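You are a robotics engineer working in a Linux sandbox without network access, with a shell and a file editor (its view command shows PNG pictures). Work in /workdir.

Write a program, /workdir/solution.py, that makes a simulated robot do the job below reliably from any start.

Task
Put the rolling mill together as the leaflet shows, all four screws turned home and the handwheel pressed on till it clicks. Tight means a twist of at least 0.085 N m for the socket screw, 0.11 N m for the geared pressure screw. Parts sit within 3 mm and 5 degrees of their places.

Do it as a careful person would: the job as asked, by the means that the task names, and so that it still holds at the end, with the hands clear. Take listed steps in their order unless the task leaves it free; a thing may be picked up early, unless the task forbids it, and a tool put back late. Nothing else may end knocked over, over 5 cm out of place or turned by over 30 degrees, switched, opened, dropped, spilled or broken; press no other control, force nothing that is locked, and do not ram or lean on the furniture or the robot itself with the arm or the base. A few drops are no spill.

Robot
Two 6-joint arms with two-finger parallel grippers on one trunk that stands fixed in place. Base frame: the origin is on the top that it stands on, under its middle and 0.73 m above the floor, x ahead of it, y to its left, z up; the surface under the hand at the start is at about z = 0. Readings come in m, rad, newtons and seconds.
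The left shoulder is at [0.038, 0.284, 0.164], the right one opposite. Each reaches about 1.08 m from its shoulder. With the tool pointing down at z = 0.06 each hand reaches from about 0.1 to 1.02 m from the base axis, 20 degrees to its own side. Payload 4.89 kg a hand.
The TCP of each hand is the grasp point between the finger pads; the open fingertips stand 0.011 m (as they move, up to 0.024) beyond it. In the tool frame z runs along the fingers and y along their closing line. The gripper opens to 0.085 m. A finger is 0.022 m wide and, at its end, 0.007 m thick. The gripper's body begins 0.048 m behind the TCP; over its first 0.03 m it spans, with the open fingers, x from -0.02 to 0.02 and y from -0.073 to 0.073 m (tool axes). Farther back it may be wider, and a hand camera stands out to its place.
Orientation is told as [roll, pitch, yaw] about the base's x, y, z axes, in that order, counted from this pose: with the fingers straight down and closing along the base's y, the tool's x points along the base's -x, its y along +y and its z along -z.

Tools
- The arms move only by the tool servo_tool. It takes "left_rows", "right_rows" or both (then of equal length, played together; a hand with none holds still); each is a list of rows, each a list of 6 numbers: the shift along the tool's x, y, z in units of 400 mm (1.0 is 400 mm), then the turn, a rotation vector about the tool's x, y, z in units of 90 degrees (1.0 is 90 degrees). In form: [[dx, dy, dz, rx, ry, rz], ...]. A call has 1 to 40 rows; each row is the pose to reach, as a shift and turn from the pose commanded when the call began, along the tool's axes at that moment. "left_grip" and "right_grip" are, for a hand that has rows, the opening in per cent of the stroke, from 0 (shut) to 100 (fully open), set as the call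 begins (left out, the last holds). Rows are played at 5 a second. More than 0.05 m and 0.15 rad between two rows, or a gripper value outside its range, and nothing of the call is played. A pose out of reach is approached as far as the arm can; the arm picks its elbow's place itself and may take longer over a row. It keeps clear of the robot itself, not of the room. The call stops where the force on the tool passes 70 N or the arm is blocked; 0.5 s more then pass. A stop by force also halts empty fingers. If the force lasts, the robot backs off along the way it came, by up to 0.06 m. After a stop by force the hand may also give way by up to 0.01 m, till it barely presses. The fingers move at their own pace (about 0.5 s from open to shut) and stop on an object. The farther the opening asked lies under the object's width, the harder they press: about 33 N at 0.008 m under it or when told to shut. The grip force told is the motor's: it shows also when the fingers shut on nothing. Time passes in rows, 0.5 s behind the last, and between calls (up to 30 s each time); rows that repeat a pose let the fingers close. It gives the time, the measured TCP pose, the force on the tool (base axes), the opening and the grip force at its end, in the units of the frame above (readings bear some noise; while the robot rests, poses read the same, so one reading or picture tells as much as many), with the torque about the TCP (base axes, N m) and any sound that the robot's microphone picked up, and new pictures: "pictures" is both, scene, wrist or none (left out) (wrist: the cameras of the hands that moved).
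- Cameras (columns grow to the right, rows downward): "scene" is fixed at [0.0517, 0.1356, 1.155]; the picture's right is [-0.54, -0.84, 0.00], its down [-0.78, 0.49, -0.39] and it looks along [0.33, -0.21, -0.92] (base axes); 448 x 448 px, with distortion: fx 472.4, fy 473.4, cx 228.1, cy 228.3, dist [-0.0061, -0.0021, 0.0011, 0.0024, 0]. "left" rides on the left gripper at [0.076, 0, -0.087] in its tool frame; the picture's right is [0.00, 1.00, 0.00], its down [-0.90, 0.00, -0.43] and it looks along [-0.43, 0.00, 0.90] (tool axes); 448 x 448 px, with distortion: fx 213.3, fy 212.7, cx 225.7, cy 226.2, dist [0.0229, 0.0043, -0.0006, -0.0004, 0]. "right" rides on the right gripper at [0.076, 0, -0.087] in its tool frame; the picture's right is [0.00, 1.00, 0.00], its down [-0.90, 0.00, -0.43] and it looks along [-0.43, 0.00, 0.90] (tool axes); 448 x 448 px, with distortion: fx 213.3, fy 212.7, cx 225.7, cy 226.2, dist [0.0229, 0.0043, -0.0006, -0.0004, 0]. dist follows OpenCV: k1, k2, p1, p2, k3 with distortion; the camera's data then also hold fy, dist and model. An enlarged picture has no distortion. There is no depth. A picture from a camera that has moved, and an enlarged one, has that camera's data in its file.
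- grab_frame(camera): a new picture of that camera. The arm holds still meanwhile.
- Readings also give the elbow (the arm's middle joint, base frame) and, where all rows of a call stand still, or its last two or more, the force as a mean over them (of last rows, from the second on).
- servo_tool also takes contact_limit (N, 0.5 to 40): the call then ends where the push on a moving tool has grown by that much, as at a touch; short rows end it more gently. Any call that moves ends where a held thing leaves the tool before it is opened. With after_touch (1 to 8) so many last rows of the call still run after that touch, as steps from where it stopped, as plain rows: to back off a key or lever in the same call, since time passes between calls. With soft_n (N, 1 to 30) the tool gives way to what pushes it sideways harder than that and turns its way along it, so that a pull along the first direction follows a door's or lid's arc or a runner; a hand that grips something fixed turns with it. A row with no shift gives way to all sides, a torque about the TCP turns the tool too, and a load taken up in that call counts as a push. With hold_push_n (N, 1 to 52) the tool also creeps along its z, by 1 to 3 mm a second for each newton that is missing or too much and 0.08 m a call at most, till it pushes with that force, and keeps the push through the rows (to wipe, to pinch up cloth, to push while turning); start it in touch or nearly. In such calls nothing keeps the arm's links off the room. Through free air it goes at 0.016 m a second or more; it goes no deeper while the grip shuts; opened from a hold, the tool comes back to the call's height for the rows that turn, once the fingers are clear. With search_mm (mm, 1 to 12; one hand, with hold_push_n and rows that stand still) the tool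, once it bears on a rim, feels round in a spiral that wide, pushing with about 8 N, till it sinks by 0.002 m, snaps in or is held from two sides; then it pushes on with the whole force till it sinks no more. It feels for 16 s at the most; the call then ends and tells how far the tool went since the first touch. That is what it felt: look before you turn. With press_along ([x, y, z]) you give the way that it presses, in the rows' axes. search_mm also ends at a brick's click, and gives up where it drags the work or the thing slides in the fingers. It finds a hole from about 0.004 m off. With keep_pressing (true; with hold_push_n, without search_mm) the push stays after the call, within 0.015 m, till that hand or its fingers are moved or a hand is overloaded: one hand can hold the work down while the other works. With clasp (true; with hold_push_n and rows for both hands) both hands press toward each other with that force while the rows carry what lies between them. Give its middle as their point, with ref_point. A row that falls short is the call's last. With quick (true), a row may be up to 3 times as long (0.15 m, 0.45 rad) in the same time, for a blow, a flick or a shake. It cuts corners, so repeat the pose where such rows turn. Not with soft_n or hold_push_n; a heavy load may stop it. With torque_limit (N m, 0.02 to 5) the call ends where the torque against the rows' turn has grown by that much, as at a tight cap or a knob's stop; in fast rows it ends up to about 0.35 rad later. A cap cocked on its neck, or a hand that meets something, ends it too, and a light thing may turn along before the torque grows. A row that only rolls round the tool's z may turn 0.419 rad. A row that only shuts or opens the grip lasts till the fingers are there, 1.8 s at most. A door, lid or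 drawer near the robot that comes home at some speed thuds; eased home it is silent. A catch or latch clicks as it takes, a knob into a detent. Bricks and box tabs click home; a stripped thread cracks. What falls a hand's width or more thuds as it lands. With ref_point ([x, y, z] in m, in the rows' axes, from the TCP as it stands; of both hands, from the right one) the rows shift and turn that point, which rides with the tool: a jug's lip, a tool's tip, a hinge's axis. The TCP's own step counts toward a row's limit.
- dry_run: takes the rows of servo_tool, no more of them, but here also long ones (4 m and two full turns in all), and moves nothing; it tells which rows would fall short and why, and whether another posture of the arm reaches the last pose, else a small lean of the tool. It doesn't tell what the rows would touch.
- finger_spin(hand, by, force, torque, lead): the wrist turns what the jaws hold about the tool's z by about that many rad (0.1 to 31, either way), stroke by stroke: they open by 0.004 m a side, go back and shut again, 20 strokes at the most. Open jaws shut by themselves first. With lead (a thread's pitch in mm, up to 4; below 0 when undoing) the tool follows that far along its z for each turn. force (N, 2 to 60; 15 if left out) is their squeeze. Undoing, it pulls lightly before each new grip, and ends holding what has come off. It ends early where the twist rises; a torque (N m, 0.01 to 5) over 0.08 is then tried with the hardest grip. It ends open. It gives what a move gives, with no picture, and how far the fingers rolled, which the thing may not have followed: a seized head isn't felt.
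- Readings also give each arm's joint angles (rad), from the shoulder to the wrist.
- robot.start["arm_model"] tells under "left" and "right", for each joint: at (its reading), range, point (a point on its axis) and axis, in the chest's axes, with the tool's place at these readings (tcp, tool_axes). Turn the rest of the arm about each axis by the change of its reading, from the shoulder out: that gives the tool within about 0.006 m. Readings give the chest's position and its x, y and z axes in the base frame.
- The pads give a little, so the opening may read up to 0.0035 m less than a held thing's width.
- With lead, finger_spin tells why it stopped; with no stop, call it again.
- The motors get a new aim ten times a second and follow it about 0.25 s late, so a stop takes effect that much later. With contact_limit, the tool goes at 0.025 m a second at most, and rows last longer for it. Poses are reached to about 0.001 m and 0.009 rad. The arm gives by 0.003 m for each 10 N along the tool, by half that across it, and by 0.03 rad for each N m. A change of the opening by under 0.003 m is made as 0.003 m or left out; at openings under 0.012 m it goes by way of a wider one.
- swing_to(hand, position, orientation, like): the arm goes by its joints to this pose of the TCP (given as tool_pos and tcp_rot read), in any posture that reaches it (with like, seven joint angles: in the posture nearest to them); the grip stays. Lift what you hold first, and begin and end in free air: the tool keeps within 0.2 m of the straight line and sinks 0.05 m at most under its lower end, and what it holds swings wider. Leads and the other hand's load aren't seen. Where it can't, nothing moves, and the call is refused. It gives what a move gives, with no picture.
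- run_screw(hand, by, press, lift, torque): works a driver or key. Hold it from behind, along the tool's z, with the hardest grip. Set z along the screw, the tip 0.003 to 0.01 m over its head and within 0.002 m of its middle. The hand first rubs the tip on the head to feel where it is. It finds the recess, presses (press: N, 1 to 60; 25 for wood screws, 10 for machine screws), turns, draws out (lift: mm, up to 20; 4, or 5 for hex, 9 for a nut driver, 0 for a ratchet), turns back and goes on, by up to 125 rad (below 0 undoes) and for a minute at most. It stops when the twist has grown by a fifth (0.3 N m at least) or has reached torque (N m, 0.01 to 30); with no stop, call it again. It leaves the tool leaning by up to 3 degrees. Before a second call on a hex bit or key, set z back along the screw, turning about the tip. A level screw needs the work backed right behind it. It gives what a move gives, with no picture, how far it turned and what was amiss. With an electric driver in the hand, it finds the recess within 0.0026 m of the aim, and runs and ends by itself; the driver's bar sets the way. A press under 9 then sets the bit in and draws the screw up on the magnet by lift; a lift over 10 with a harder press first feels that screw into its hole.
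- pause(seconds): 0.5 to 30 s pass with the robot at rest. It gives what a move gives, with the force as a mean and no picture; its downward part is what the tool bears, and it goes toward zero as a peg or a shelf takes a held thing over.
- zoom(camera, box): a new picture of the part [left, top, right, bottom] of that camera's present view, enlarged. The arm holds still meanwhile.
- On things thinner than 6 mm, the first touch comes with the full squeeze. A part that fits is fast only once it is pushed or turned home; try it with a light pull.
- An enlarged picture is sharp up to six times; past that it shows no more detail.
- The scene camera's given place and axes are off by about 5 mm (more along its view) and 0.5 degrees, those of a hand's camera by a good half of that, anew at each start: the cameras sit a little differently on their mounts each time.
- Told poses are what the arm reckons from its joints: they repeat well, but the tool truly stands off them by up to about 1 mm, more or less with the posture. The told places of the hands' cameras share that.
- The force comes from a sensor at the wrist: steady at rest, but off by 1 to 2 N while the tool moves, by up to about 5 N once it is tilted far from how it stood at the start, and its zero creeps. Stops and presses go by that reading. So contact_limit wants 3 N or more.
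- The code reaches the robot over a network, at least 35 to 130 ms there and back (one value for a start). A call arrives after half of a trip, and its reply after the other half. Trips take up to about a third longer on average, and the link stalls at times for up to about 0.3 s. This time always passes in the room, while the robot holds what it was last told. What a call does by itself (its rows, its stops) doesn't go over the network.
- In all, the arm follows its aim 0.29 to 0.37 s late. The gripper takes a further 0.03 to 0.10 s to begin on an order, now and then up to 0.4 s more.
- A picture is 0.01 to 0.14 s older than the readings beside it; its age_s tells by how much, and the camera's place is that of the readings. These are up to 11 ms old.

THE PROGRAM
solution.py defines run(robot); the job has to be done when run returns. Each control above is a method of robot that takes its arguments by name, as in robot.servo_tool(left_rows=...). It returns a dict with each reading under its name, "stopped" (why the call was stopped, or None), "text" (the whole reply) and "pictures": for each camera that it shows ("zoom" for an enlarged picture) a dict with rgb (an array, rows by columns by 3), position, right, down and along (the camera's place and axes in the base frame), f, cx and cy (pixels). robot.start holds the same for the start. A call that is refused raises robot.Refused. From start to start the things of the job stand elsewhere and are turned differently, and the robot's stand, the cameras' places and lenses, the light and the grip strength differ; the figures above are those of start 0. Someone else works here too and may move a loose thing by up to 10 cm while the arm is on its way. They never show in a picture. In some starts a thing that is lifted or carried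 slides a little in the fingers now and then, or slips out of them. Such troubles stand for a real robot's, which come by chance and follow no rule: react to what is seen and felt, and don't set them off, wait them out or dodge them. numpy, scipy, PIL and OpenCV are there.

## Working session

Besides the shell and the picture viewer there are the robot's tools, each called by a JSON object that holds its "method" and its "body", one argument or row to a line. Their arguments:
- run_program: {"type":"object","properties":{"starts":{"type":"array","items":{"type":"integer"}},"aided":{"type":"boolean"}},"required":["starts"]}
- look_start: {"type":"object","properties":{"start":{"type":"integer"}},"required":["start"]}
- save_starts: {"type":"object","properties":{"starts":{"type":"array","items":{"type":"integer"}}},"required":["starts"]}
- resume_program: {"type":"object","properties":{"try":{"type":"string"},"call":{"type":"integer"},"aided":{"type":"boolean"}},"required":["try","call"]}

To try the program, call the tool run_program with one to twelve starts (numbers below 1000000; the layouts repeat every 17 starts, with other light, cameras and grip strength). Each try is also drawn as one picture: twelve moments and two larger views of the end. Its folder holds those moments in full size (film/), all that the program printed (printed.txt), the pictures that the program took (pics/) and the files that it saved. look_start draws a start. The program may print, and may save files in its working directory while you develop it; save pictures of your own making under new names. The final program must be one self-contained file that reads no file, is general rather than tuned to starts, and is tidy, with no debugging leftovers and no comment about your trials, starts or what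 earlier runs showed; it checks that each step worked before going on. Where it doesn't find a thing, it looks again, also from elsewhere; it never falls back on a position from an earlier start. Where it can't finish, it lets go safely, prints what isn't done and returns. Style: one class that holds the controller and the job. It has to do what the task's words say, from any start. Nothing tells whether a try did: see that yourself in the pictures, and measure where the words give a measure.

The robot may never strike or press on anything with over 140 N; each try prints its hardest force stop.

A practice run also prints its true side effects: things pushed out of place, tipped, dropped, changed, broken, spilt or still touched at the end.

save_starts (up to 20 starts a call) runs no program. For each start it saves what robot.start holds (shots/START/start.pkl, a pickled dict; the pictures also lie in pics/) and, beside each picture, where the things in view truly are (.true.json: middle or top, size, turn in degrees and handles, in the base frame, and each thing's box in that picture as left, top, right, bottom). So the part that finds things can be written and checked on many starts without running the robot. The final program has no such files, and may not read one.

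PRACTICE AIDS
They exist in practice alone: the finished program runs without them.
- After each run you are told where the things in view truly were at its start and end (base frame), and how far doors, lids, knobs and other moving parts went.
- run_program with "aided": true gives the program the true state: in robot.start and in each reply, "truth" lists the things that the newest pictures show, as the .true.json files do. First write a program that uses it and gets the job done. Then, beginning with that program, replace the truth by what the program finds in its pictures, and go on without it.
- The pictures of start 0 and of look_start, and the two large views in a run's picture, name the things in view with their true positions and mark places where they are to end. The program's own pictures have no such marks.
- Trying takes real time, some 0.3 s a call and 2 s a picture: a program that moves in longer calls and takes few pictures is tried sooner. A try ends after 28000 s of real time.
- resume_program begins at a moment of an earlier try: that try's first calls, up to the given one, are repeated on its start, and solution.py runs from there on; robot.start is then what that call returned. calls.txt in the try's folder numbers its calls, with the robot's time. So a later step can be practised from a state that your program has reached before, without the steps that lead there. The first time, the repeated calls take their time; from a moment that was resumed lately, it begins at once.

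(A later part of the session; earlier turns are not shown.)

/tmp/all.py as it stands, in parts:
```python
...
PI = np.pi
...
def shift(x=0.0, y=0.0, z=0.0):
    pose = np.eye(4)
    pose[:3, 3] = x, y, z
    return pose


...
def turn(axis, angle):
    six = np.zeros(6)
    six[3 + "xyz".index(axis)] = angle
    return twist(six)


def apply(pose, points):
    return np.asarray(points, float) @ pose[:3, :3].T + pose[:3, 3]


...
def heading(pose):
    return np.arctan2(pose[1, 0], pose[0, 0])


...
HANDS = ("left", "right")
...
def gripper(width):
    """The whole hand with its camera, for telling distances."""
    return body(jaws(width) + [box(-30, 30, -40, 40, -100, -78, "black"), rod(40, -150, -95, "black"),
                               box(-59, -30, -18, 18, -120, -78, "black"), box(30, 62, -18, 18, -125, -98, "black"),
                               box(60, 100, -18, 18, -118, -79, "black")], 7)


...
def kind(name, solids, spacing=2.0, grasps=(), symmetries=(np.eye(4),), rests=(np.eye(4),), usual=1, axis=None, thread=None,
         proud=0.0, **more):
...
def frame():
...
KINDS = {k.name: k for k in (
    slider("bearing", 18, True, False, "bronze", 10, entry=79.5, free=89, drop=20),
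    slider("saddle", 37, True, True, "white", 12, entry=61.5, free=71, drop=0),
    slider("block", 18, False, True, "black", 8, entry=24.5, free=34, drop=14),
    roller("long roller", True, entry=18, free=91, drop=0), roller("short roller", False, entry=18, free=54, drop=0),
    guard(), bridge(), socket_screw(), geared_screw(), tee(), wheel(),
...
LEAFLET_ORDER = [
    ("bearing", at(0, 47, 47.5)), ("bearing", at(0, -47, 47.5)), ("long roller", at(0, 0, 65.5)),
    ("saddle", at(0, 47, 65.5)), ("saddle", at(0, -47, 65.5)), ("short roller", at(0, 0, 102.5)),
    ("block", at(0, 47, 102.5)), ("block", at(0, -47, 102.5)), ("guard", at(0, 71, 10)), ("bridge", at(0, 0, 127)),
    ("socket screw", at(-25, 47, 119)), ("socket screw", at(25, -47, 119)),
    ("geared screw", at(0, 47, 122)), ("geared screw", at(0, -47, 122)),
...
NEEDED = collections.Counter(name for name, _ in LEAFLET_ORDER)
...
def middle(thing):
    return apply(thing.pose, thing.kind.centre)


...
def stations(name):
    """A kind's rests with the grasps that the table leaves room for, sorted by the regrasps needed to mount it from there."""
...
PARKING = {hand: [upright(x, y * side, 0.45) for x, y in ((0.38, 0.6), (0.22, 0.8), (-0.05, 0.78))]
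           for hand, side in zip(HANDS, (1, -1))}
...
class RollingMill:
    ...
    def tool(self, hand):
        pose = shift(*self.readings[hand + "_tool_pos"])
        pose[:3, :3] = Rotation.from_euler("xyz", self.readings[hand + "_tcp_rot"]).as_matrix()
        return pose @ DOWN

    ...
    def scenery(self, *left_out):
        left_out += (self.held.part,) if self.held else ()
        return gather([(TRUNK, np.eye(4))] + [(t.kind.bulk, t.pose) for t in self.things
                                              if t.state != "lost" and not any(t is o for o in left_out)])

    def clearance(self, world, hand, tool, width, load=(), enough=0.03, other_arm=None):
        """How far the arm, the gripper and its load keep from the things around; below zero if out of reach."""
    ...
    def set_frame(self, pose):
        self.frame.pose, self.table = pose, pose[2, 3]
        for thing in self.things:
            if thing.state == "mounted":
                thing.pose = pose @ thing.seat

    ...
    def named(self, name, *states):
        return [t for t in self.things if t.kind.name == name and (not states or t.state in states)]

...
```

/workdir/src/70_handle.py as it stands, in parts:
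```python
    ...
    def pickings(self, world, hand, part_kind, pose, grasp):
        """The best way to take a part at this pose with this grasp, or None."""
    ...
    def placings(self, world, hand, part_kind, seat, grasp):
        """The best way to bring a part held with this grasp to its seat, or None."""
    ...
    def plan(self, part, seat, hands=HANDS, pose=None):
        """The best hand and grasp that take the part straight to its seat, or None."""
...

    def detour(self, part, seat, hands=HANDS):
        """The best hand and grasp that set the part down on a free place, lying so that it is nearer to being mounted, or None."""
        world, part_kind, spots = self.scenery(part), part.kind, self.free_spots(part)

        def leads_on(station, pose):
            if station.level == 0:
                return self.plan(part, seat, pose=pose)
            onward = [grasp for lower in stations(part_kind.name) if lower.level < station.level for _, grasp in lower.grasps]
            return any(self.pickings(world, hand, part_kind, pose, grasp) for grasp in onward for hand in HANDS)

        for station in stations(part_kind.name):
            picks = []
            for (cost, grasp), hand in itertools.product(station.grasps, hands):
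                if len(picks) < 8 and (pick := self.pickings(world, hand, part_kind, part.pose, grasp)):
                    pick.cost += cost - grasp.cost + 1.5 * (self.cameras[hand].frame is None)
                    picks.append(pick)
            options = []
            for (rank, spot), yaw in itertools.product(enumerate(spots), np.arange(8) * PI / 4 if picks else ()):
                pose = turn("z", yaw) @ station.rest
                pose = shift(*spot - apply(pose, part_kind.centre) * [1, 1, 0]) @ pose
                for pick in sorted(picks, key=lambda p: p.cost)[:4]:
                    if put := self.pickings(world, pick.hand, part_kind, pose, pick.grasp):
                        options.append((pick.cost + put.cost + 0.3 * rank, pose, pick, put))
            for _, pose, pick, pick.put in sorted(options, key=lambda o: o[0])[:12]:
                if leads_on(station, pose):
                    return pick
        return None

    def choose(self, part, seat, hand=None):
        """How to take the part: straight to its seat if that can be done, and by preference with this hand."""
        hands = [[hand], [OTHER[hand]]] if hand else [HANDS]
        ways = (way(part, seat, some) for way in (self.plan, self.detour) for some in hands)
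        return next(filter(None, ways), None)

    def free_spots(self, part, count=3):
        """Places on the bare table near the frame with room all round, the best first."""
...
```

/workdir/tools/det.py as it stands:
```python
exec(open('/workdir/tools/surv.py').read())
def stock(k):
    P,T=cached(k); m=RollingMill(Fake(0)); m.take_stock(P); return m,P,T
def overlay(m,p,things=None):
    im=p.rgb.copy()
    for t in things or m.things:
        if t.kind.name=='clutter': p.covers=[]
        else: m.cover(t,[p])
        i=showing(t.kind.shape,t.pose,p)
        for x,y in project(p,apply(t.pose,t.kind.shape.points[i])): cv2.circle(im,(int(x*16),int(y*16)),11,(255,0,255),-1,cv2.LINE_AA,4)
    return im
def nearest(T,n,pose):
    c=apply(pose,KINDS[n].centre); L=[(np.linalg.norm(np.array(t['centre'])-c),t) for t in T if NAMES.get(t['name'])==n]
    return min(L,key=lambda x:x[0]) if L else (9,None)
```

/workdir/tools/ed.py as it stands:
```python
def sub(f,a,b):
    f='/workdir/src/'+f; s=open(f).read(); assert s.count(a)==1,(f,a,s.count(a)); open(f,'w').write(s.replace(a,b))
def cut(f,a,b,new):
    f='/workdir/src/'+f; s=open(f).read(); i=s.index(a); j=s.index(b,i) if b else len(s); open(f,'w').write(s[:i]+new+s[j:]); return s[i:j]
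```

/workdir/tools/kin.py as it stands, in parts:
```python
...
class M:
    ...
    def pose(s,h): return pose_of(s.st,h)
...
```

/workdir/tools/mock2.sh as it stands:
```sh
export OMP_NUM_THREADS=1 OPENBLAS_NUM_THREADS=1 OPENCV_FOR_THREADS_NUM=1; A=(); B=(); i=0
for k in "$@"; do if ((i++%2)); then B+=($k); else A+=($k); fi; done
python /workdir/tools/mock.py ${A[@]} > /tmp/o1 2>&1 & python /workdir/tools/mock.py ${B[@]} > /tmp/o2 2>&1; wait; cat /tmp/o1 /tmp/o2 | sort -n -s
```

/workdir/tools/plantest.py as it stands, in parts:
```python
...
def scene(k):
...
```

```bash
cd /workdir && grep -n "STEP\|grip\b\|put down\|dry\|False" /tmp/off/6/log.txt | grep -v call | head -24 | cut -c1-200; python - <<'EOF'
__name__='x'; exec(open('/workdir/tools/plantest.py').read())
for n in NEEDED: print(n,[(s.level,[i for i,r in enumerate(KINDS[n].rests) if r is s.rest][0],len(s.grasps)) for s in stations(n)],len(KINDS[n].rests))
m,T=scene(6); print(m.frame.pose[:3,3],np.degrees(heading(m.frame.pose)))
for p in m.named('bearing'): print(middle(p),m.free_spots(p))
EOF
```

```text
1:[0 t0 r0] STEP bearing
5:[8 t10 r1] grip bearing left cost 1.41 open 51 tool z [ 0.  0. -1.] at [548.7  -42.78  30.84]
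23:[29 t33 r1] STEP bearing
27:[37 t41 r3] grip bearing left cost 2.19 open 51 tool z [-0.36 -0.61 -0.71] at [ 399.66 -114.09   25.15]
33:[42 t48 r3] put down [428.58 -53.    33.15] z [ 0.5   0.5  -0.71]
41:[56 t66 r6] grip bearing left cost 0.02 open 51 tool z [ 0.  0. -1.] at [440.   -41.58  35.84]
47:[61 t73 r6] put down [440.   -41.58  35.84] z [ 0. -0. -1.]
55:[73 t84 r9] grip bearing left cost 0.02 open 51 tool z [ 0. -0. -1.] at [440.   -41.58  35.84]
61:[78 t90 r9] put down [440.   -41.58  35.84] z [ 0. -0. -1.]
69:[90 t101 r12] grip bearing left cost 0.02 open 51 tool z [ 0. -0. -1.] at [440.   -41.58  35.84]
75:[95 t107 r12] put down [440.   -41.58  35.84] z [ 0. -0. -1.]
83:[107 t118 r15] grip bearing left cost 0.02 open 51 tool z [ 0. -0. -1.] at [440.   -41.58  35.84]
89:[112 t124 r15] put down [440.   -41.58  35.84] z [ 0. -0. -1.]
95:[118 t131 r15] STEP long roller
99:[125 t137 r15] grip long roller left cost 0.05 open 56 tool z [ 0.  0. -1.] at [ 225.66 -135.27   44.78]
116:[144 t157 r15] STEP saddle
120:[151 t165 r16] grip saddle left cost 0.07 open 51 tool z [ 0.  0. -1.] at [ 513.22 -265.2    47.84]
137:[170 t186 r16] STEP saddle
142:[181 t204 r16] grip saddle right cost 1.02 open 51 tool z [ 0.  0. -1.] at [ 627.24 -131.09   47.84]
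159:[200 t225 r17] STEP short roller
164:[210 t236 r17] grip short roller left cost 0.05 open 56 tool z [ 0.  0. -1.] at [ 295.63 -149.49   44.78]
181:[229 t255 r17] STEP block
183:[230 t256 r18]  travel right [ -50. -780.  450.] False err 
188:[242 t277 r19] grip block left cost 0.62 open 51 tool z [ 0.  0. -1.] at [ 207.37 -297.27   32.84]
bearing [(0, 0, 74), (1, 1, 96), (1, 2, 66), (2, 3, 72)] 4
long roller [(0, 0, 16)] 1
saddle [(0, 0, 194), (1, 1, 96), (1, 2, 66)] 3
short roller [(0, 0, 16)] 1
block [(0, 0, 74), (1, 1, 96), (1, 2, 66), (2, 3, 72)] 4
guard [(0, 0, 120), (1, 1, 90), (1, 2, 48), (1, 3, 32), (1, 4, 32), (2, 5, 92)] 6
bridge [(0, 0, 52), (1, 1, 178), (1, 4, 16), (2, 2, 148), (2, 3, 84)] 5
socket screw [(0, 0, 131)] 2
geared screw [(0, 0, 42), (0, 1, 72)] 3
tee [(0, 0, 88)] 3
wheel [(0, 0, 18)] 3
[ 0.38 -0.38  0.  ] -0.09649727214598952
[ 0.39 -0.13  0.01] [array([ 0.44, -0.04,  0.  ]), array([ 0.26, -0.36,  0.  ]), array([ 0.54, -0.12,  0.  ])]
[ 0.55 -0.04  0.01] [array([ 0.46, -0.04,  0.  ]), array([ 0.52, -0.08,  0.  ]), array([ 0.26, -0.36,  0.  ])]
```

```bash
cd /workdir && python - <<'EOF'
__name__='x'; exec(open('/workdir/tools/plantest.py').read())
m,T=scene(6); a,b=m.named('bearing'); b.state,b.seat='mounted',LEAFLET_ORDER[0][1]; m.set_frame(m.frame.pose); seat=LEAFLET_ORDER[1][1]
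w=m.scenery(a); g=[g for g in a.kind.grasps if g.mounts]
print([(t.kind.name,middle(t).round(2).tolist()) for t in m.things if t.state=='fixed'])
for h in HANDS: print(h,[m.placings(w,h,a.kind,seat,x) and 1 for x in g])
for s in m.free_spots(a):
    print(s,[[bool(m.pickings(w,h,a.kind,shift(*s)@turn('z',y),g[0])) for y in (0,0.8,1.6,2.4)] for h in HANDS])
EOF
```

```text
[('leaflet', [0.63, -0.4, 0.13]), ('leaflet', [0.6, 0.22, 0.13]), ('frame', [0.38, -0.37, 0.07]), ('board', [0.39, -0.64, 0.06]), ('rest', [0.26, -0.15, 0.02]), ('clutter', [0.34, 0.35, 0.05]), ('clutter', [0.3, 0.18, 0.05]), ('clutter', [0.31, 0.05, 0.05])]
left [None, None]
right [1, 1]
[ 0.44 -0.04  0.  ] [[True, True, True, True], [True, True, True, True]]
[ 0.52 -0.08  0.  ] [[True, True, True, True], [True, True, True, True]]
[ 0.26 -0.36  0.  ] [[False, False, False, False], [False, False, False, False]]
```

```bash
cd /workdir && python - <<'EOF'
__name__='x'; exec(open('/workdir/tools/plantest.py').read())
m,T=scene(6); a,b=m.named('bearing'); b.state,b.seat='mounted',LEAFLET_ORDER[0][1]; m.set_frame(m.frame.pose); seat=LEAFLET_ORDER[1][1]
m.aims['right']=PARKING['right'][0]
op=m.plan
def pl(*x,**k):
    r=op(*x,**k); print('plan',k['pose'][:3,3].round(3),round(heading(k['pose']),2),bool(r)); return r
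m.plan=pl
c=m.detour(a,seat); print(c.hand,c.put.tool[:3,3])
w=m.scenery(a); print(m.frame.pose[2,3],m.table, stations('bearing')[0].rest)
EOF
```

```text
right [ 0.45 -0.04  0.04]
0.0 0.0 [[1. 0. 0. 0.]
 [0. 1. 0. 0.]
 [0. 0. 1. 0.]
 [0. 0. 0. 1.]]
```

```bash
cd /workdir && python - <<'EOF'
__name__='x'; exec(open('/workdir/tools/plantest.py').read())
m,T=scene(6); a,b=m.named('bearing'); b.state,b.seat='mounted',LEAFLET_ORDER[0][1]; m.set_frame(m.frame.pose); seat=LEAFLET_ORDER[1][1]
w=m.scenery(a); st=stations('bearing')
print(a.pose.round(3))
print(sorted({(round(float(np.degrees(np.arccos(-g.pose[2,2])))),g.width) for c,g in st[0].grasps}))
for name,pose in (('orig',a.pose),('stand',shift(0.44,-0.04,0)@st[1].rest)):
    for s in st[:2]:
        print(name,s.level,[(h[0],round(float(np.degrees(np.arccos(-g.pose[2,2])))),g.width) for c,g in s.grasps for h in HANDS if m.pickings(w,h,a.kind,pose,g)][:12])
EOF
```

```text
[[-0.51 -0.86  0.    0.39]
 [-0.86  0.51  0.   -0.13]
 [-0.    0.   -1.    0.02]
 [ 0.    0.    0.    1.  ]]
[(0, 31), (0, 34), (15, 31), (15, 34), (30, 31), (30, 34), (45, 31), (45, 34), (60, 31), (60, 34)]
orig 0 []
orig 1 [('l', 120, 31), ('r', 120, 31), ('l', 120, 31), ('r', 120, 31), ('l', 135, 31), ('r', 135, 31), ('l', 135, 31), ('r', 135, 31), ('l', 135, 31), ('r', 135, 31), ('l', 135, 31), ('r', 135, 31)]
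stand 0 [('l', 60, 31), ('r', 60, 31), ('l', 60, 31), ('r', 60, 31)]
stand 1 [('l', 90, 31), ('r', 90, 31), ('l', 90, 31), ('r', 90, 31), ('l', 90, 31), ('r', 90, 31), ('l', 90, 31), ('r', 90, 31), ('l', 105, 31), ('r', 105, 31), ('l', 105, 31), ('r', 105, 31)]
```

```bash
cd /workdir && python - <<'EOF'
__name__='x'; exec(open('/workdir/tools/plantest.py').read())
m,T=scene(6); a,b=m.named('bearing'); b.state,b.seat='mounted',LEAFLET_ORDER[0][1]; m.set_frame(m.frame.pose); seat=LEAFLET_ORDER[1][1]
w=m.scenery(a); st=stations('bearing'); pose=shift(0.44,-0.04,0)@st[1].rest
print([ (t['name'],t.get('yaw'),np.round(t['centre'],3)) for t in T if 'bear' in t['name']])
for c,g in st[0].grasps:
    L=round(float(np.degrees(np.arccos(-g.pose[2,2]))))
    if L in(45,60) and g.width==31:
        t=min((pose@s@g.pose for s in a.kind.symmetries),key=lambda t:t[2,2])
        print(L,g.pose[:3,3].round(4),g.pose[2,0].round(1),t[:3,2].round(2),'low %.1f'%(apply(t,gripper(31).points)[:,2].min()*1000),[round(m.clearance(w,h,t,38),4) for h in HANDS],'put',[sum(bool(m.pickings(w,h,a.kind,shift(0.44,-0.04,0)@turn('z',y),g)) for y in np.arange(8)*PI/4) for h in HANDS])
EOF
```

```text
[('bronze bearing', -31.0, array([ 0.39, -0.13,  0.01])), ('bronze bearing', -16.0, array([ 0.54, -0.05,  0.01]))]
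45 [-0.02  0.    0.03] -0.7 [-0.71  0.   -0.71] low 9.2 [np.float64(-0.0189), np.float64(0.0041)] put [2, 2]
45 [-0.02  0.    0.03] 0.7 [-0.71  0.   -0.71] low 9.2 [np.float64(-0.0189), np.float64(0.0041)] put [6, 4]
45 [0.02 0.   0.03] 0.7 [-0.71 -0.   -0.71] low 9.2 [np.float64(-0.0189), np.float64(0.0041)] put [6, 4]
45 [0.02 0.   0.03] -0.7 [-0.71 -0.   -0.71] low 9.2 [np.float64(-0.0189), np.float64(0.0041)] put [2, 2]
45 [-0.02  0.    0.03] -0.7 [-0.71  0.   -0.71] low 12.1 [np.float64(-0.0197), np.float64(0.0041)] put [2, 2]
45 [-0.02  0.    0.03] 0.7 [-0.71  0.   -0.71] low 12.1 [np.float64(-0.0197), np.float64(0.0041)] put [6, 6]
45 [0.02 0.   0.03] 0.7 [-0.71 -0.   -0.71] low 12.1 [np.float64(-0.0197), np.float64(0.0041)] put [6, 6]
45 [0.02 0.   0.03] -0.7 [-0.71 -0.   -0.71] low 12.1 [np.float64(-0.0197), np.float64(0.0041)] put [2, 2]
60 [-0.02  0.    0.02] 0.9 [-0.5   0.   -0.87] low 15.0 [0.03, 0.03] put [0, 2]
60 [0.02 0.   0.02] 0.9 [-0.5  -0.   -0.87] low 15.0 [0.03, 0.03] put [0, 2]
```

```bash
cd /workdir && python - <<'EOF'
exec(open('/workdir/tools/ed.py').read())
cut('70_handle.py','    def detour(self','    def choose(','''    def detour(self, part, seat, hands=HANDS, pose=None, below=9):
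        """The best hand and grasp that set the part down on a free place from where it can be brought on, or None."""
        world, part_kind, spots = self.scenery(part), part.kind, self.free_spots(part)
        for station in (station for station in stations(part_kind.name) if station.level < below):
            picks, options = [], []
            for (cost, grasp), hand in itertools.product(station.grasps, hands):
                if len(picks) < 8 and (pick := self.pickings(world, hand, part_kind, part.pose if pose is None else pose, grasp)):
                    pick.cost += cost - grasp.cost + 1.5 * (self.cameras[hand].frame is None)
                    picks.append(pick)
            picks.sort(key=lambda pick: pick.cost)
            for (rank, spot), yaw in itertools.product(enumerate(spots), np.arange(8) * PI / 4):
                there = turn("z", yaw) @ station.rest
                there = shift(*spot - apply(there, part_kind.centre) * [1, 1, 0]) @ there
                for pick in picks:
                    if put := self.pickings(world, pick.hand, part_kind, there, pick.grasp):
                        options.append((pick.cost + put.cost + 0.3 * rank, there, pick, put))
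                        break
            for _, there, pick, pick.put in sorted(options, key=lambda o: o[0])[:16 if pose is None else 4]:
                if self.detour(part, seat, HANDS, there, station.level) if station.level else self.plan(part, seat, pose=there):
                    return pick
        return None

''')
EOF
time bash tools/mock2.sh 12 6 2>&1 | cut -c1-400; ./build.sh foot/full.py
```

```text
6 42s t826 bea:l bea:l*r*r lon:l sad:l sad:r sho:l blo:l blo:r*r gua:r bri:r*r soc:r*r soc:l*l gea:r gea:r tee:r whe:r
12 48s t860 bea:r bea:l*l*r lon:r sad:r sad:l*l sho:l blo:l blo:l*l gua:l bri:l soc:l*r soc:l*l gea:l gea:r tee:l*l whe:r
real	0m48.903s
user	1m31.031s
sys	0m0.704s
```

{"method": "run_program", "body": {
  "starts": [17,19,25,27],
  "aided": true
}}

```text
start 17: the program ran to its end; ended at 1132 s after 815 calls; force stops 0; side effects: none; picture: runs/031_start17/film.png
truly, at the start (base frame, m): bronze bearing middle [0.157, -0.01, 0.009], turned -71.0 degrees; bronze bearing middle [0.642, 0.243, 0.009], turned 86.0 degrees; white nylon saddle middle [0.504, 0.103, 0.019], turned -78.0 degrees; white nylon saddle middle [0.551, 0.254, 0.019], turned 110.0 degrees; black pressure block middle [0.248, 0.007, 0.009], turned 166.0 degrees; black pressure block middle [0.476, -0.03, 0.009], turned -135.0 degrees; long roller middle [0.278, 0.149, 0.031], turned -177.0 degrees; short roller middle [0.349, 0.164, 0.031], turned -177.0 degrees; red gear guard middle [0.456, 0.237, 0.059], turned 13.0 degrees; blue bridge middle [0.197, -0.094, 0.02], turned 166.0 degrees; geared tee handle middle [0.397, -0.439, 0.027], turned -169.0 degrees; socket screw middle [0.389, -0.324, 0.01], turned -174.0 degrees; socket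 screw middle [0.224, -0.173, 0.004], turned -175.0 degrees; geared pressure screw middle [0.31, -0.074, 0.021], turned -76.0 degrees; geared pressure screw middle [0.491, -0.154, 0.021], turned 51.0 degrees; black handwheel middle [0.462, -0.292, 0.053], turned 1.0 degrees
truly, at the end (base frame, m): bronze bearing middle [0.378, -0.127, 0.057], turned -90.0 degrees; bronze bearing middle [0.378, -0.033, 0.057], turned 90.0 degrees; white nylon saddle middle [0.378, -0.033, 0.085], turned -89.0 degrees; white nylon saddle middle [0.378, -0.127, 0.085], turned 90.0 degrees; black pressure block middle [0.378, -0.127, 0.112], turned -90.0 degrees; black pressure block middle [0.378, -0.033, 0.112], turned -90.0 degrees; long roller middle [0.378, -0.085, 0.066], turned -180.0 degrees; short roller middle [0.378, -0.074, 0.103], turned -179.0 degrees; red gear guard middle [0.378, -0.01, 0.071], turned -90.0 degrees; blue bridge middle [0.378, -0.08, 0.147], turned 90.0 degrees; geared tee handle middle [0.397, -0.439, 0.027], turned -169.0 degrees; socket screw middle [0.389, -0.324, 0.01], turned -174.0 degrees; socket screw middle [0.353, -0.033, 0.132], turned 22.0 degrees; geared pressure screw middle [0.31, -0.074, 0.021], turned -76.0 degrees; geared pressure screw middle [0.491, -0.154, 0.021], turned 51.0 degrees; black handwheel middle [0.462, -0.292, 0.053], turned 1.0 degrees
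failed 11 the socket screw is not where it was

start 19: the program ran to its end; ended at 978 s after 662 calls; force stops 0; side effects: none; picture: runs/031_start19/film.png
truly, at the start (base frame, m): bronze bearing middle [0.35, 0.136, 0.009], turned 71.0 degrees; bronze bearing middle [0.52, 0.185, 0.009], turned -20.0 degrees; white nylon saddle middle [0.649, 0.26, 0.019], turned -137.0 degrees; white nylon saddle middle [0.507, -0.083, 0.019], turned -18.0 degrees; black pressure block middle [0.419, 0.144, 0.009], turned -98.0 degrees; black pressure block middle [0.511, 0.053, 0.009], turned -84.0 degrees; long roller middle [0.193, 0.145, 0.031], turned -172.0 degrees; short roller middle [0.262, 0.166, 0.031], turned -172.0 degrees; red gear guard middle [0.393, 0.24, 0.059], turned -74.0 degrees; blue bridge middle [0.154, -0.246, 0.023], turned -118.0 degrees; geared tee handle middle [0.308, -0.433, 0.027], turned -171.0 degrees; socket screw middle [0.36, -0.286, 0.01], turned -45.0 degrees; socket screw middle [0.189, -0.112, 0.004], turned 171.0 degrees; geared pressure screw middle [0.269, -0.096, 0.021], turned 11.0 degrees; geared pressure screw middle [0.439, 0.039, 0.021], turned 103.0 degrees; black handwheel middle [0.435, -0.27, 0.053], turned -4.0 degrees
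truly, at the end (base frame, m): bronze bearing middle [0.378, -0.127, 0.057], turned 90.0 degrees; bronze bearing middle [0.378, -0.033, 0.057], turned -90.0 degrees; white nylon saddle middle [0.378, -0.127, 0.085], turned 90.0 degrees; white nylon saddle middle [0.378, -0.033, 0.085], turned 90.0 degrees; black pressure block middle [0.378, -0.033, 0.112], turned -90.0 degrees; black pressure block middle [0.378, -0.127, 0.112], turned -90.0 degrees; long roller middle [0.378, -0.085, 0.066], turned -180.0 degrees; short roller middle [0.378, -0.074, 0.103], turned 0.0 degrees; red gear guard middle [0.378, -0.011, 0.071], turned -90.0 degrees; blue bridge middle [0.378, -0.08, 0.147], turned -90.0 degrees; geared tee handle middle [0.308, -0.433, 0.027], turned -171.0 degrees; socket screw middle [0.36, -0.286, 0.01], turned -45.0 degrees; geared pressure screw middle [0.269, -0.096, 0.021], turned 11.0 degrees; geared pressure screw middle [0.439, 0.039, 0.021], turned 103.0 degrees; black handwheel middle [0.435, -0.27, 0.053], turned -4.0 degrees; mill parts board middle [0.341, -0.318, 0.023], turned -94.0 degrees
failed 11 the socket screw is not where it was

start 25: the program ran to its end; ended at 1671 s after 1154 calls; force stops 0; side effects: none; picture: runs/031_start25/film.png
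truly, at the start (base frame, m): bronze bearing middle [0.495, 0.274, 0.009], turned 2.0 degrees; bronze bearing middle [0.516, 0.183, 0.009], turned -107.0 degrees; white nylon saddle middle [0.372, 0.125, 0.019], turned 150.0 degrees; white nylon saddle middle [0.265, -0.027, 0.019], turned -12.0 degrees; black pressure block middle [0.488, -0.129, 0.009], turned 171.0 degrees; black pressure block middle [0.451, 0.189, 0.009], turned 127.0 degrees; long roller middle [0.19, 0.117, 0.031], turned -178.0 degrees; short roller middle [0.261, 0.131, 0.031], turned -178.0 degrees; red gear guard middle [0.616, 0.217, 0.059], turned 81.0 degrees; blue bridge middle [0.205, -0.246, 0.024], turned 45.0 degrees; geared tee handle middle [0.329, -0.435, 0.027], turned 103.0 degrees; socket screw middle [0.249, -0.397, 0.01], turned -159.0 degrees; socket screw middle [0.457, -0.33, 0.01], turned 78.0 degrees; geared pressure screw middle [0.489, 0.023, 0.021], turned 109.0 degrees; geared pressure screw middle [0.185, -0.396, 0.021], turned -80.0 degrees; black handwheel middle [0.478, -0.276, 0.053], turned -1.0 degrees
truly, at the end (base frame, m): bronze bearing middle [0.378, -0.127, 0.057], turned -90.0 degrees; bronze bearing middle [0.378, -0.032, 0.057], turned -90.0 degrees; white nylon saddle middle [0.378, -0.032, 0.085], turned -90.0 degrees; white nylon saddle middle [0.378, -0.127, 0.085], turned 90.0 degrees; black pressure block middle [0.378, -0.033, 0.112], turned -90.0 degrees; black pressure block middle [0.378, -0.127, 0.112], turned 90.0 degrees; long roller middle [0.378, -0.084, 0.066], turned -180.0 degrees; short roller middle [0.378, -0.074, 0.103], turned 0.0 degrees; red gear guard middle [0.378, -0.009, 0.071], turned -90.0 degrees; blue bridge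 middle [0.378, -0.08, 0.147], turned 90.0 degrees; geared tee handle middle [0.379, -0.08, 0.172], turned -99.0 degrees; socket screw middle [0.353, -0.033, 0.132], turned 34.0 degrees; geared pressure screw middle [0.378, -0.033, 0.143], turned -5.0 degrees; geared pressure screw middle [0.378, -0.127, 0.143], turned -31.0 degrees; black handwheel middle [0.378, -0.154, 0.066], turned -180.0 degrees; mill parts board middle [0.387, -0.329, 0.023], turned -91.0 degrees
failed 15 the wheel has not clicked on

start 27: the program ran to its end; ended at 761 s after 559 calls; force stops 0; side effects: none; picture: runs/031_start27/film.png
truly, at the start (base frame, m): bronze bearing middle [0.464, -0.209, 0.009], turned 132.0 degrees; bronze bearing middle [0.484, 0.0, 0.009], turned -1.0 degrees; white nylon saddle middle [0.273, -0.362, 0.019], turned 100.0 degrees; white nylon saddle middle [0.551, -0.135, 0.019], turned 11.0 degrees; black pressure block middle [0.464, -0.065, 0.009], turned 71.0 degrees; black pressure block middle [0.544, -0.055, 0.009], turned -140.0 degrees; long roller middle [0.231, -0.154, 0.031], turned 173.0 degrees; short roller middle [0.304, -0.152, 0.031], turned 173.0 degrees; red gear guard middle [0.643, -0.119, 0.059], turned 16.0 degrees; blue bridge middle [0.326, -0.604, 0.032], turned 76.0 degrees; geared tee handle middle [0.132, -0.641, 0.021], turned 51.0 degrees; socket screw middle [0.208, -0.688, 0.004], turned 176.0 degrees; socket screw middle [0.402, -0.764, 0.009], turned -109.0 degrees; geared pressure screw middle [0.482, -0.297, 0.021], turned 98.0 degrees; geared pressure screw middle [0.467, -0.441, 0.021], turned 106.0 degrees; black handwheel middle [0.481, -0.58, 0.053], turned 0.0 degrees
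truly, at the end (base frame, m): bronze bearing middle [0.378, -0.333, 0.057], turned 90.0 degrees; bronze bearing middle [0.378, -0.427, 0.057], turned -90.0 degrees; white nylon saddle middle [0.378, -0.427, 0.085], turned 90.0 degrees; white nylon saddle middle [0.378, -0.333, 0.085], turned 90.0 degrees; black pressure block middle [0.378, -0.333, 0.112], turned -90.0 degrees; black pressure block middle [0.378, -0.427, 0.112], turned -91.0 degrees; long roller middle [0.378, -0.385, 0.066], turned 180.0 degrees; short roller middle [0.378, -0.374, 0.103], turned -180.0 degrees; red gear guard middle [0.379, -0.309, 0.071], turned -90.0 degrees; blue bridge middle [0.378, -0.38, 0.147], turned 90.0 degrees; socket screw middle [0.402, -0.764, 0.009], turned -109.0 degrees; geared pressure screw middle [0.482, -0.297, 0.021], turned 98.0 degrees; geared pressure screw middle [0.467, -0.441, 0.021], turned 106.0 degrees; black handwheel middle [0.481, -0.58, 0.053], turned 0.0 degrees; yellow hex key middle [0.479, -0.726, 0.064], turned -90.0 degrees; mill parts board middle [0.39, -0.635, 0.023], turned -90.0 degrees
failed 11 the fingers find no hold on the socket screw
```

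```bash
cd /workdir; for s in 17 19 25 27; do echo == $s; grep -h "TROUBLE\|SEARCH\|STEP 1[0-5]\|examined socket\|find socket" runs/031_start$s/log.txt | cut -c1-190 | head -34; done
```

```text
== 17
[60 t29 r147] find socket screw [(0.58, 220, -174, 4), (0.48, 393, -328, 10), (0.42, 391, -318, 10)]
[250 t311 r605] TROUBLE the fingers missed the block
[285 t354 r697] TROUBLE the block is not where it was
[286 t357 r702] SEARCH block [246.62   5.93   8.45] true off [-79.62  51.07   0.55]
[385 t491 r1002] TROUBLE the guard does not go in
[446 t580 r1156] STEP 10 socket screw
[457 t592 r1176] examined socket screw True [ 223.36 -173.63    3.61] up [0.99 0.06 0.1 ] true off [0.64 0.63 0.39] 0.57/77(1) 0.56/75(6) 0.56/75(5) 0.27/7(304)
[475 t620 r1216] examined socket screw True [219.79 -98.95   5.1 ] up [0.99 0.07 0.1 ] true off [ 1.21 -1.05 -1.1 ] 0.47/54(0) 0.47/54(0) 0.35/21(154) 0.23/2(291)
[481 t630 r1229] TROUBLE the fingers missed the socket screw
[509 t674 r1288] examined socket screw True [218.85 -97.63   3.96] up [0.05 0.99 0.1 ] true off [ 0.15 -0.37  0.04] 0.43/44(0) 0.42/43(11) 0.42/43(9) 0.42/42(8)
[594 t817 r1541] STEP 11 socket screw
[600 t829 r1564] examined socket screw True [ 388.26 -323.15    8.76] up [0.98 0.14 0.1 ] true off [ 0.74 -0.85  1.24] 0.41/39(1) 0.40/38(12) 0.40/38(11) 0.27/6(47)
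[600 t829 r1568] TROUBLE the fingers find no hold on the socket screw
[607 t845 r1594] examined socket screw True [ 388.73 -324.12    9.8 ] up [0.99 0.02 0.1 ] true off [0.27 0.12 0.2 ] 0.37/31(1) 0.36/30(11) 0.36/29(11) 0.36/29(11)
[612 t859 r1619] examined socket screw False [ 388.73 -324.12    9.8 ] up [0.99 0.02 0.1 ] true off [0.27 0.12 0.2 ] 0.33/32(2) 0.33/32(5) 0.33/32(5) 0.33/31(3)
[612 t859 r1619] TROUBLE the socket screw is not where it was
[613 t862 r1623] SEARCH socket screw [ 388.73 -324.12    9.8 ] true off [0.27 0.12 0.2 ]
[630 t869 r1640] find socket screw [(0.48, 387, -324, 10), (0.41, 389, -314, 19), (0.35, 314, 107, 10)]
[636 t878 r1653] examined socket screw True [ 388.47 -324.01    9.66] up [-0.31 -0.95  0.1 ] true off [0.53 0.01 0.34] 0.40/38(0) 0.39/37(7) 0.39/36(3) 0.25/6(37)
[646 t903 r1686] examined socket screw True [ 387.57 -324.33   10.19] up [-0.26 -0.96  0.1 ] true off [ 1.43  0.33 -0.19] 0.43/44(2) 0.43/43(4) 0.43/43(6) 0.42/42(7)
[650 t913 r1703] TROUBLE the fingers missed the socket screw
[660 t933 r1734] examined socket screw False [ 387.57 -324.33   10.19] up [-0.26 -0.96  0.1 ] true off [ 1.43  0.33 -0.19] 0.33/22(5) 0.33/22(5) 0.26/5(212) 0.22/-2(222)
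[660 t933 r1734] TROUBLE the socket screw is not where it was
[661 t936 r1736] SEARCH socket screw [ 387.57 -324.33   10.19] true off [ 1.43  0.33 -0.19]
[680 t951 r1766] find socket screw [(0.48, 387, -324, 10), (0.41, 389, -314, 19), (0.36, 314, 107, 11)]
[686 t960 r1779] examined socket screw False [ 387.17 -324.14   10.19] up [-0.26 -0.96  0.1 ] true off [ 1.83  0.14 -0.19] 0.32/21(14) 0.32/20(5) 0.32/20(14) 0.26/5(315)
[692 t965 r1786] examined socket screw True [ 388.57 -324.23    9.78] up [-0.09 -0.99  0.1 ] true off [0.43 0.23 0.22] 0.39/35(0) 0.38/35(6) 0.38/34(3) 0.30/9(59)
[702 t990 r1826] examined socket screw False [ 388.57 -324.23    9.78] up [-0.09 -0.99  0.1 ] true off [0.43 0.23 0.22] 0.32/19(3) 0.31/18(7) 0.23/-1(219) 0.21/-4(42)
[702 t990 r1826] TROUBLE the socket screw is not where it was
[703 t992 r1829] SEARCH socket screw [ 388.57 -324.23    9.78] true off [0.43 0.23 0.22]
[722 t1006 r1856] find socket screw [(0.48, 387, -325, 10), (0.41, 389, -314, 19), (0.35, 316, 106, 11)]
[728 t1015 r1870] examined socket screw True [ 385.28 -323.43    5.39] up [-0.09 -0.95 -0.29] true off [ 3.72 -0.57  4.61] 0.36/17(0) 0.28/13(58) 0.28/13(58) 0.28/11(59)
[734 t1020 r1881] examined socket screw True [ 388.47 -324.59    9.07] up [-0.3  -0.95  0.1 ] true off [0.53 0.59 0.93] 0.39/35(0) 0.39/35(4) 0.20/-5(276) 0.17/-12(29)
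[739 t1032 r1901] examined socket screw False [ 388.47 -324.59    9.07] up [-0.3  -0.95  0.1 ] true off [0.53 0.59 0.93] 0.31/25(1) 0.31/24(10) 0.31/24(2) 0.30/21(6)
== 19
[60 t27 r140] find socket screw [(0.64, 192, -114, 4), (0.41, 363, -288, 10), (0.41, 740, 69, 4)]
[366 t464 r931] STEP 10 socket screw
[373 t472 r946] examined socket screw True [ 189.35 -112.99    3.32] up [ 0.99 -0.05  0.1 ] true off [-0.35  0.99  0.68] 0.57/77(2) 0.57/75(5) 0.56/75(7) 0.23/-2(300)
[376 t474 r952] examined socket screw True [ 189.25 -113.13    3.42] up [ 0.99 -0.07  0.1 ] true off [-0.25  1.13  0.58] 0.50/87(1) 0.50/87(10) 0.24/4(291) 0.17/-20(293)
[414 t534 r1048] examined socket screw True [217.88 -21.     3.95] up [ 0.99 -0.12  0.1 ] true off [ 1.12 -0.    0.05] 0.49/57(0) 0.47/54(11) 0.33/17(180) 0.24/4(294)
[514 t701 r1337] STEP 11 socket screw
[525 t728 r1380] examined socket screw True [ 359.48 -286.64   10.41] up [0.99 0.02 0.1 ] true off [ 0.52  0.64 -0.41] 0.44/46(2) 0.43/45(2) 0.43/44(11) 0.43/44(7)
[529 t743 r1403] TROUBLE the fingers missed the socket screw
[540 t769 r1448] examined socket screw True [ 359.21 -286.43   10.85] up [ 0.99 -0.12  0.1 ] true off [ 0.79  0.43 -0.85] 0.43/43(1) 0.43/43(4) 0.42/41(12) 0.35/20(170)
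[544 t780 r1465] TROUBLE the fingers missed the socket screw
[556 t812 r1518] examined socket screw False [ 359.21 -286.43   10.85] up [ 0.99 -0.12  0.1 ] true off [ 0.79  0.43 -0.85] 0.33/20(2) 0.24/3(300) 0.24/3(300) 0.21/-4(96)
[556 t812 r1518] TROUBLE the socket screw is not where it was
[557 t814 r1521] SEARCH socket screw [ 359.21 -286.43   10.85] true off [ 0.79  0.43 -0.85]
[574 t820 r1537] find socket screw [(0.52, 357, -286, 11), (0.41, 360, -277, 19), (0.36, 231, 106, 11)]
[580 t830 r1550] examined socket screw True [ 359.1  -285.43    9.37] up [0.99 0.04 0.1 ] true off [ 0.9  -0.57  0.63] 0.36/29(0) 0.36/29(13) 0.23/-1(317) 0.23/-1(317)
[586 t840 r1568] examined socket screw True [ 359.24 -285.89    9.91] up [0.99 0.05 0.1 ] true off [ 0.76 -0.11  0.09] 0.34/25(1) 0.34/25(13) 0.26/4(314) 0.26/4(314)
[591 t851 r1585] examined socket screw False [ 359.24 -285.89    9.91] up [0.99 0.05 0.1 ] true off [ 0.76 -0.11  0.09] 0.31/25(9) 0.31/25(13) 0.31/25(2) 0.21/-8(317)
[591 t851 r1585] TROUBLE the socket screw is not where it was
[592 t854 r1589] SEARCH socket screw [ 359.24 -285.89    9.91] true off [ 0.76 -0.11  0.09]
[609 t861 r1611] find socket screw [(0.52, 358, -286, 10), (0.41, 360, -276, 19), (0.37, 230, 106, 11)]
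[615 t871 r1626] examined socket screw True [ 359.47 -285.93   10.82] up [-0.36 -0.93  0.1 ] true off [ 0.53 -0.07 -0.82] 0.41/42(0) 0.41/41(0) 0.41/41(9) 0.25/2(318)
[623 t891 r1660] examined socket screw True [ 359.23 -285.53    9.67] up [-0.37 -0.93  0.1 ] true off [ 0.77 -0.47  0.33] 0.34/23(1) 0.34/22(11) 0.25/3(312) 0.25/3(312)
[627 t902 r1676] TROUBLE the fingers missed the socket screw
[634 t915 r1696] examined socket screw True [ 359.18 -285.62    9.44] up [-0.38 -0.92  0.1 ] true off [ 0.82 -0.38  0.56] 0.35/24(1) 0.34/22(12) 0.26/4(317) 0.26/4(317)
[634 t915 r1702] TROUBLE the fingers find no hold on the socket screw
[645 t943 r1746] examined socket screw True [ 359.73 -286.61   10.1 ] up [-0.39 -0.92  0.1 ] true off [ 0.27  0.61 -0.1 ] 0.44/47(1) 0.44/47(6) 0.44/46(4) 0.43/45(11)
[650 t956 r1766] TROUBLE the fingers missed the socket screw
[662 t978 r1798] examined socket screw False [ 359.73 -286.61   10.1 ] up [-0.39 -0.92  0.1 ] true off [ 0.27  0.61 -0.1 ] 0.32/18(4) 0.20/-5(221) 0.20/-7(317) 0.20/-7(317)
[662 t978 r1798] TROUBLE the socket screw is not where it was
== 25
[60 t29 r143] find socket screw [(0.63, 459, -334, 10), (0.62, 253, -400, 10), (0.4, 743, 82, 4)]
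[171 t199 r408] TROUBLE the saddle slipped out
[172 t201 r410] SEARCH saddle [298.76 -32.89 163.1 ] true off [  -3.76  -26.11 -147.1 ]
[256 t335 r653] TROUBLE the saddle slipped out
[257 t337 r656] SEARCH saddle [221.95 -78.99  58.69] true off [ 28.05  32.99 -39.69]
[447 t568 r1114] STEP 10 socket screw
[454 t578 r1130] examined socket screw True [ 458.24 -329.63   11.03] up [ 0.99 -0.09  0.1 ] true off [-1.24 -0.37 -1.03] 0.51/64(1) 0.51/63(5) 0.33/18(319) 0.33/18(319)
[458 t584 r1140] examined socket screw True [ 458.49 -329.47   11.16] up [ 0.99 -0.04  0.1 ] true off [-1.49 -0.53 -1.16] 0.55/105(0) 0.54/103(10) 0.34/29(314) 0.34/29(314)
[535 t716 r1362] TROUBLE the socket screw is not turned home
[561 t745 r1415] STEP 11 socket screw
[585 t779 r1466] examined socket screw True [ 248.66 -397.46   11.04] up [0.99 0.02 0.1 ] true off [ 0.34  0.46 -1.04] 0.55/57(0) 0.55/57(1) 0.55/57(2) 0.55/57(7)
[585 t779 r1472] TROUBLE the fingers find no hold on the socket screw
[592 t795 r1496] examined socket screw True [ 249.04 -397.73   10.43] up [0.99 0.02 0.1 ] true off [-0.04  0.73 -0.43] 0.50/52(1) 0.49/52(12) 0.32/17(317) 0.32/17(317)
[597 t804 r1508] examined socket screw True [ 248.88 -397.72   10.89] up [0.99 0.1  0.1 ] true off [ 0.12  0.72 -0.89] 0.46/56(0) 0.45/55(7) 0.45/55(5) 0.32/23(318)
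[597 t804 r1512] TROUBLE the fingers find no hold on the socket screw
[604 t821 r1538] examined socket screw True [ 248.48 -398.01   11.19] up [ 0.99 -0.06  0.1 ] true off [ 0.52  1.01 -1.19] 0.39/29(1) 0.39/28(2) 0.38/28(6) 0.38/28(10)
[608 t828 r1550] examined socket screw True [ 248.8  -397.76   11.32] up [-0.33 -0.94  0.1 ] true off [ 0.2   0.76 -1.32] 0.43/48(0) 0.43/48(4) 0.43/47(6) 0.42/45(2)
[633 t869 r1623] examined socket screw True [243.38 -79.66   5.27] up [-0.1  -0.99  0.1 ] true off [-1.38 -1.34 -1.27] 0.51/63(1) 0.50/61(3) 0.31/13(183) 0.24/3(291)
[716 t1010 r1877] STEP 12 geared screw
[793 t1152 r2137] STEP 13 geared screw
[821 t1211 r2243] TROUBLE the geared screw slipped out
[822 t1213 r2246] SEARCH geared screw [ 185.98 -396.5    56.1 ] true off [  0.02  -0.5  -35.1 ]
[983 t1456 r2696] STEP 14 tee
[1038 t1540 r2840] STEP 15 wheel
[1077 t1596 r2951] TROUBLE the wheel has not clicked on
[1088 t1607 r2976] TROUBLE the wheel has not clicked on
[1099 t1618 r3000] TROUBLE the wheel has not clicked on
[1110 t1628 r3024] TROUBLE the wheel has not clicked on
[1121 t1639 r3043] TROUBLE the wheel has not clicked on
[1132 t1650 r3063] TROUBLE the wheel has not clicked on
[1143 t1660 r3083] TROUBLE the wheel has not clicked on
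[1154 t1671 r3102] TROUBLE the wheel has not clicked on
== 27
[60 t29 r147] find socket screw [(0.63, 206, -685, 4), (0.49, 400, -764, 4), (0.38, 280, -665, 10)]
[397 t525 r1033] STEP 10 socket screw
[404 t533 r1045] examined socket screw True [ 209.21 -688.59    4.03] up [0.99 0.02 0.1 ] true off [-1.21  0.59 -0.03] 0.51/62(0) 0.51/62(4) 0.51/62(3) 0.32/14(177)
[504 t698 r1335] STEP 11 socket screw
[510 t706 r1348] examined socket screw True [ 402.74 -764.21    8.45] up [ 0.14  0.92 -0.36] true off [-0.74  0.21  0.55] 0.45/44(0) 0.43/41(4) 0.43/40(20) 0.38/31(17)
[510 t706 r1349] TROUBLE the fingers find no hold on the socket screw
[517 t714 r1361] examined socket screw True [ 402.28 -763.88    8.24] up [ 0.16  0.92 -0.37] true off [-0.28 -0.12  0.76] 0.40/35(0) 0.40/34(12) 0.40/34(9) 0.40/33(22)
[517 t714 r1361] TROUBLE the fingers find no hold on the socket screw
[524 t721 r1373] examined socket screw True [ 402.72 -764.17    8.43] up [ 0.26  0.89 -0.36] true off [-0.72  0.17  0.57] 0.44/44(0) 0.44/44(10) 0.44/43(12) 0.40/34(21)
[524 t721 r1374] TROUBLE the fingers find no hold on the socket screw
[531 t729 r1387] examined socket screw True [ 402.57 -764.27    8.25] up [ 0.33  0.88 -0.35] true off [-0.57  0.27  0.75] 0.44/44(0) 0.44/43(9) 0.43/42(4) 0.41/39(17)
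[531 t729 r1387] TROUBLE the fingers find no hold on the socket screw
[538 t737 r1400] examined socket screw True [ 402.51 -764.41    8.97] up [ 0.3   0.88 -0.36] true off [-0.51  0.41  0.03] 0.43/41(1) 0.42/40(3) 0.42/40(2) 0.40/34(21)
[538 t737 r1400] TROUBLE the fingers find no hold on the socket screw
[545 t744 r1412] examined socket screw True [ 402.41 -764.18    8.24] up [ 0.29  0.89 -0.35] true off [-0.41  0.18  0.76] 0.45/45(0) 0.44/44(1) 0.44/43(2) 0.42/40(16)
[545 t744 r1413] TROUBLE the fingers find no hold on the socket screw
[552 t753 r1427] examined socket screw True [ 402.62 -764.07    8.39] up [ 0.31  0.88 -0.35] true off [-0.62  0.07  0.61] 0.43/42(0) 0.43/41(3) 0.43/41(3) 0.39/32(23)
[552 t753 r1427] TROUBLE the fingers find no hold on the socket screw
[559 t760 r1437] examined socket screw True [ 402.66 -764.18    7.9 ] up [ 0.27  0.89 -0.36] true off [-0.66  0.18  1.1 ] 0.45/46(0) 0.44/44(4) 0.29/10(52) 0.26/5(320)
[559 t760 r1438] TROUBLE the fingers find no hold on the socket screw
```

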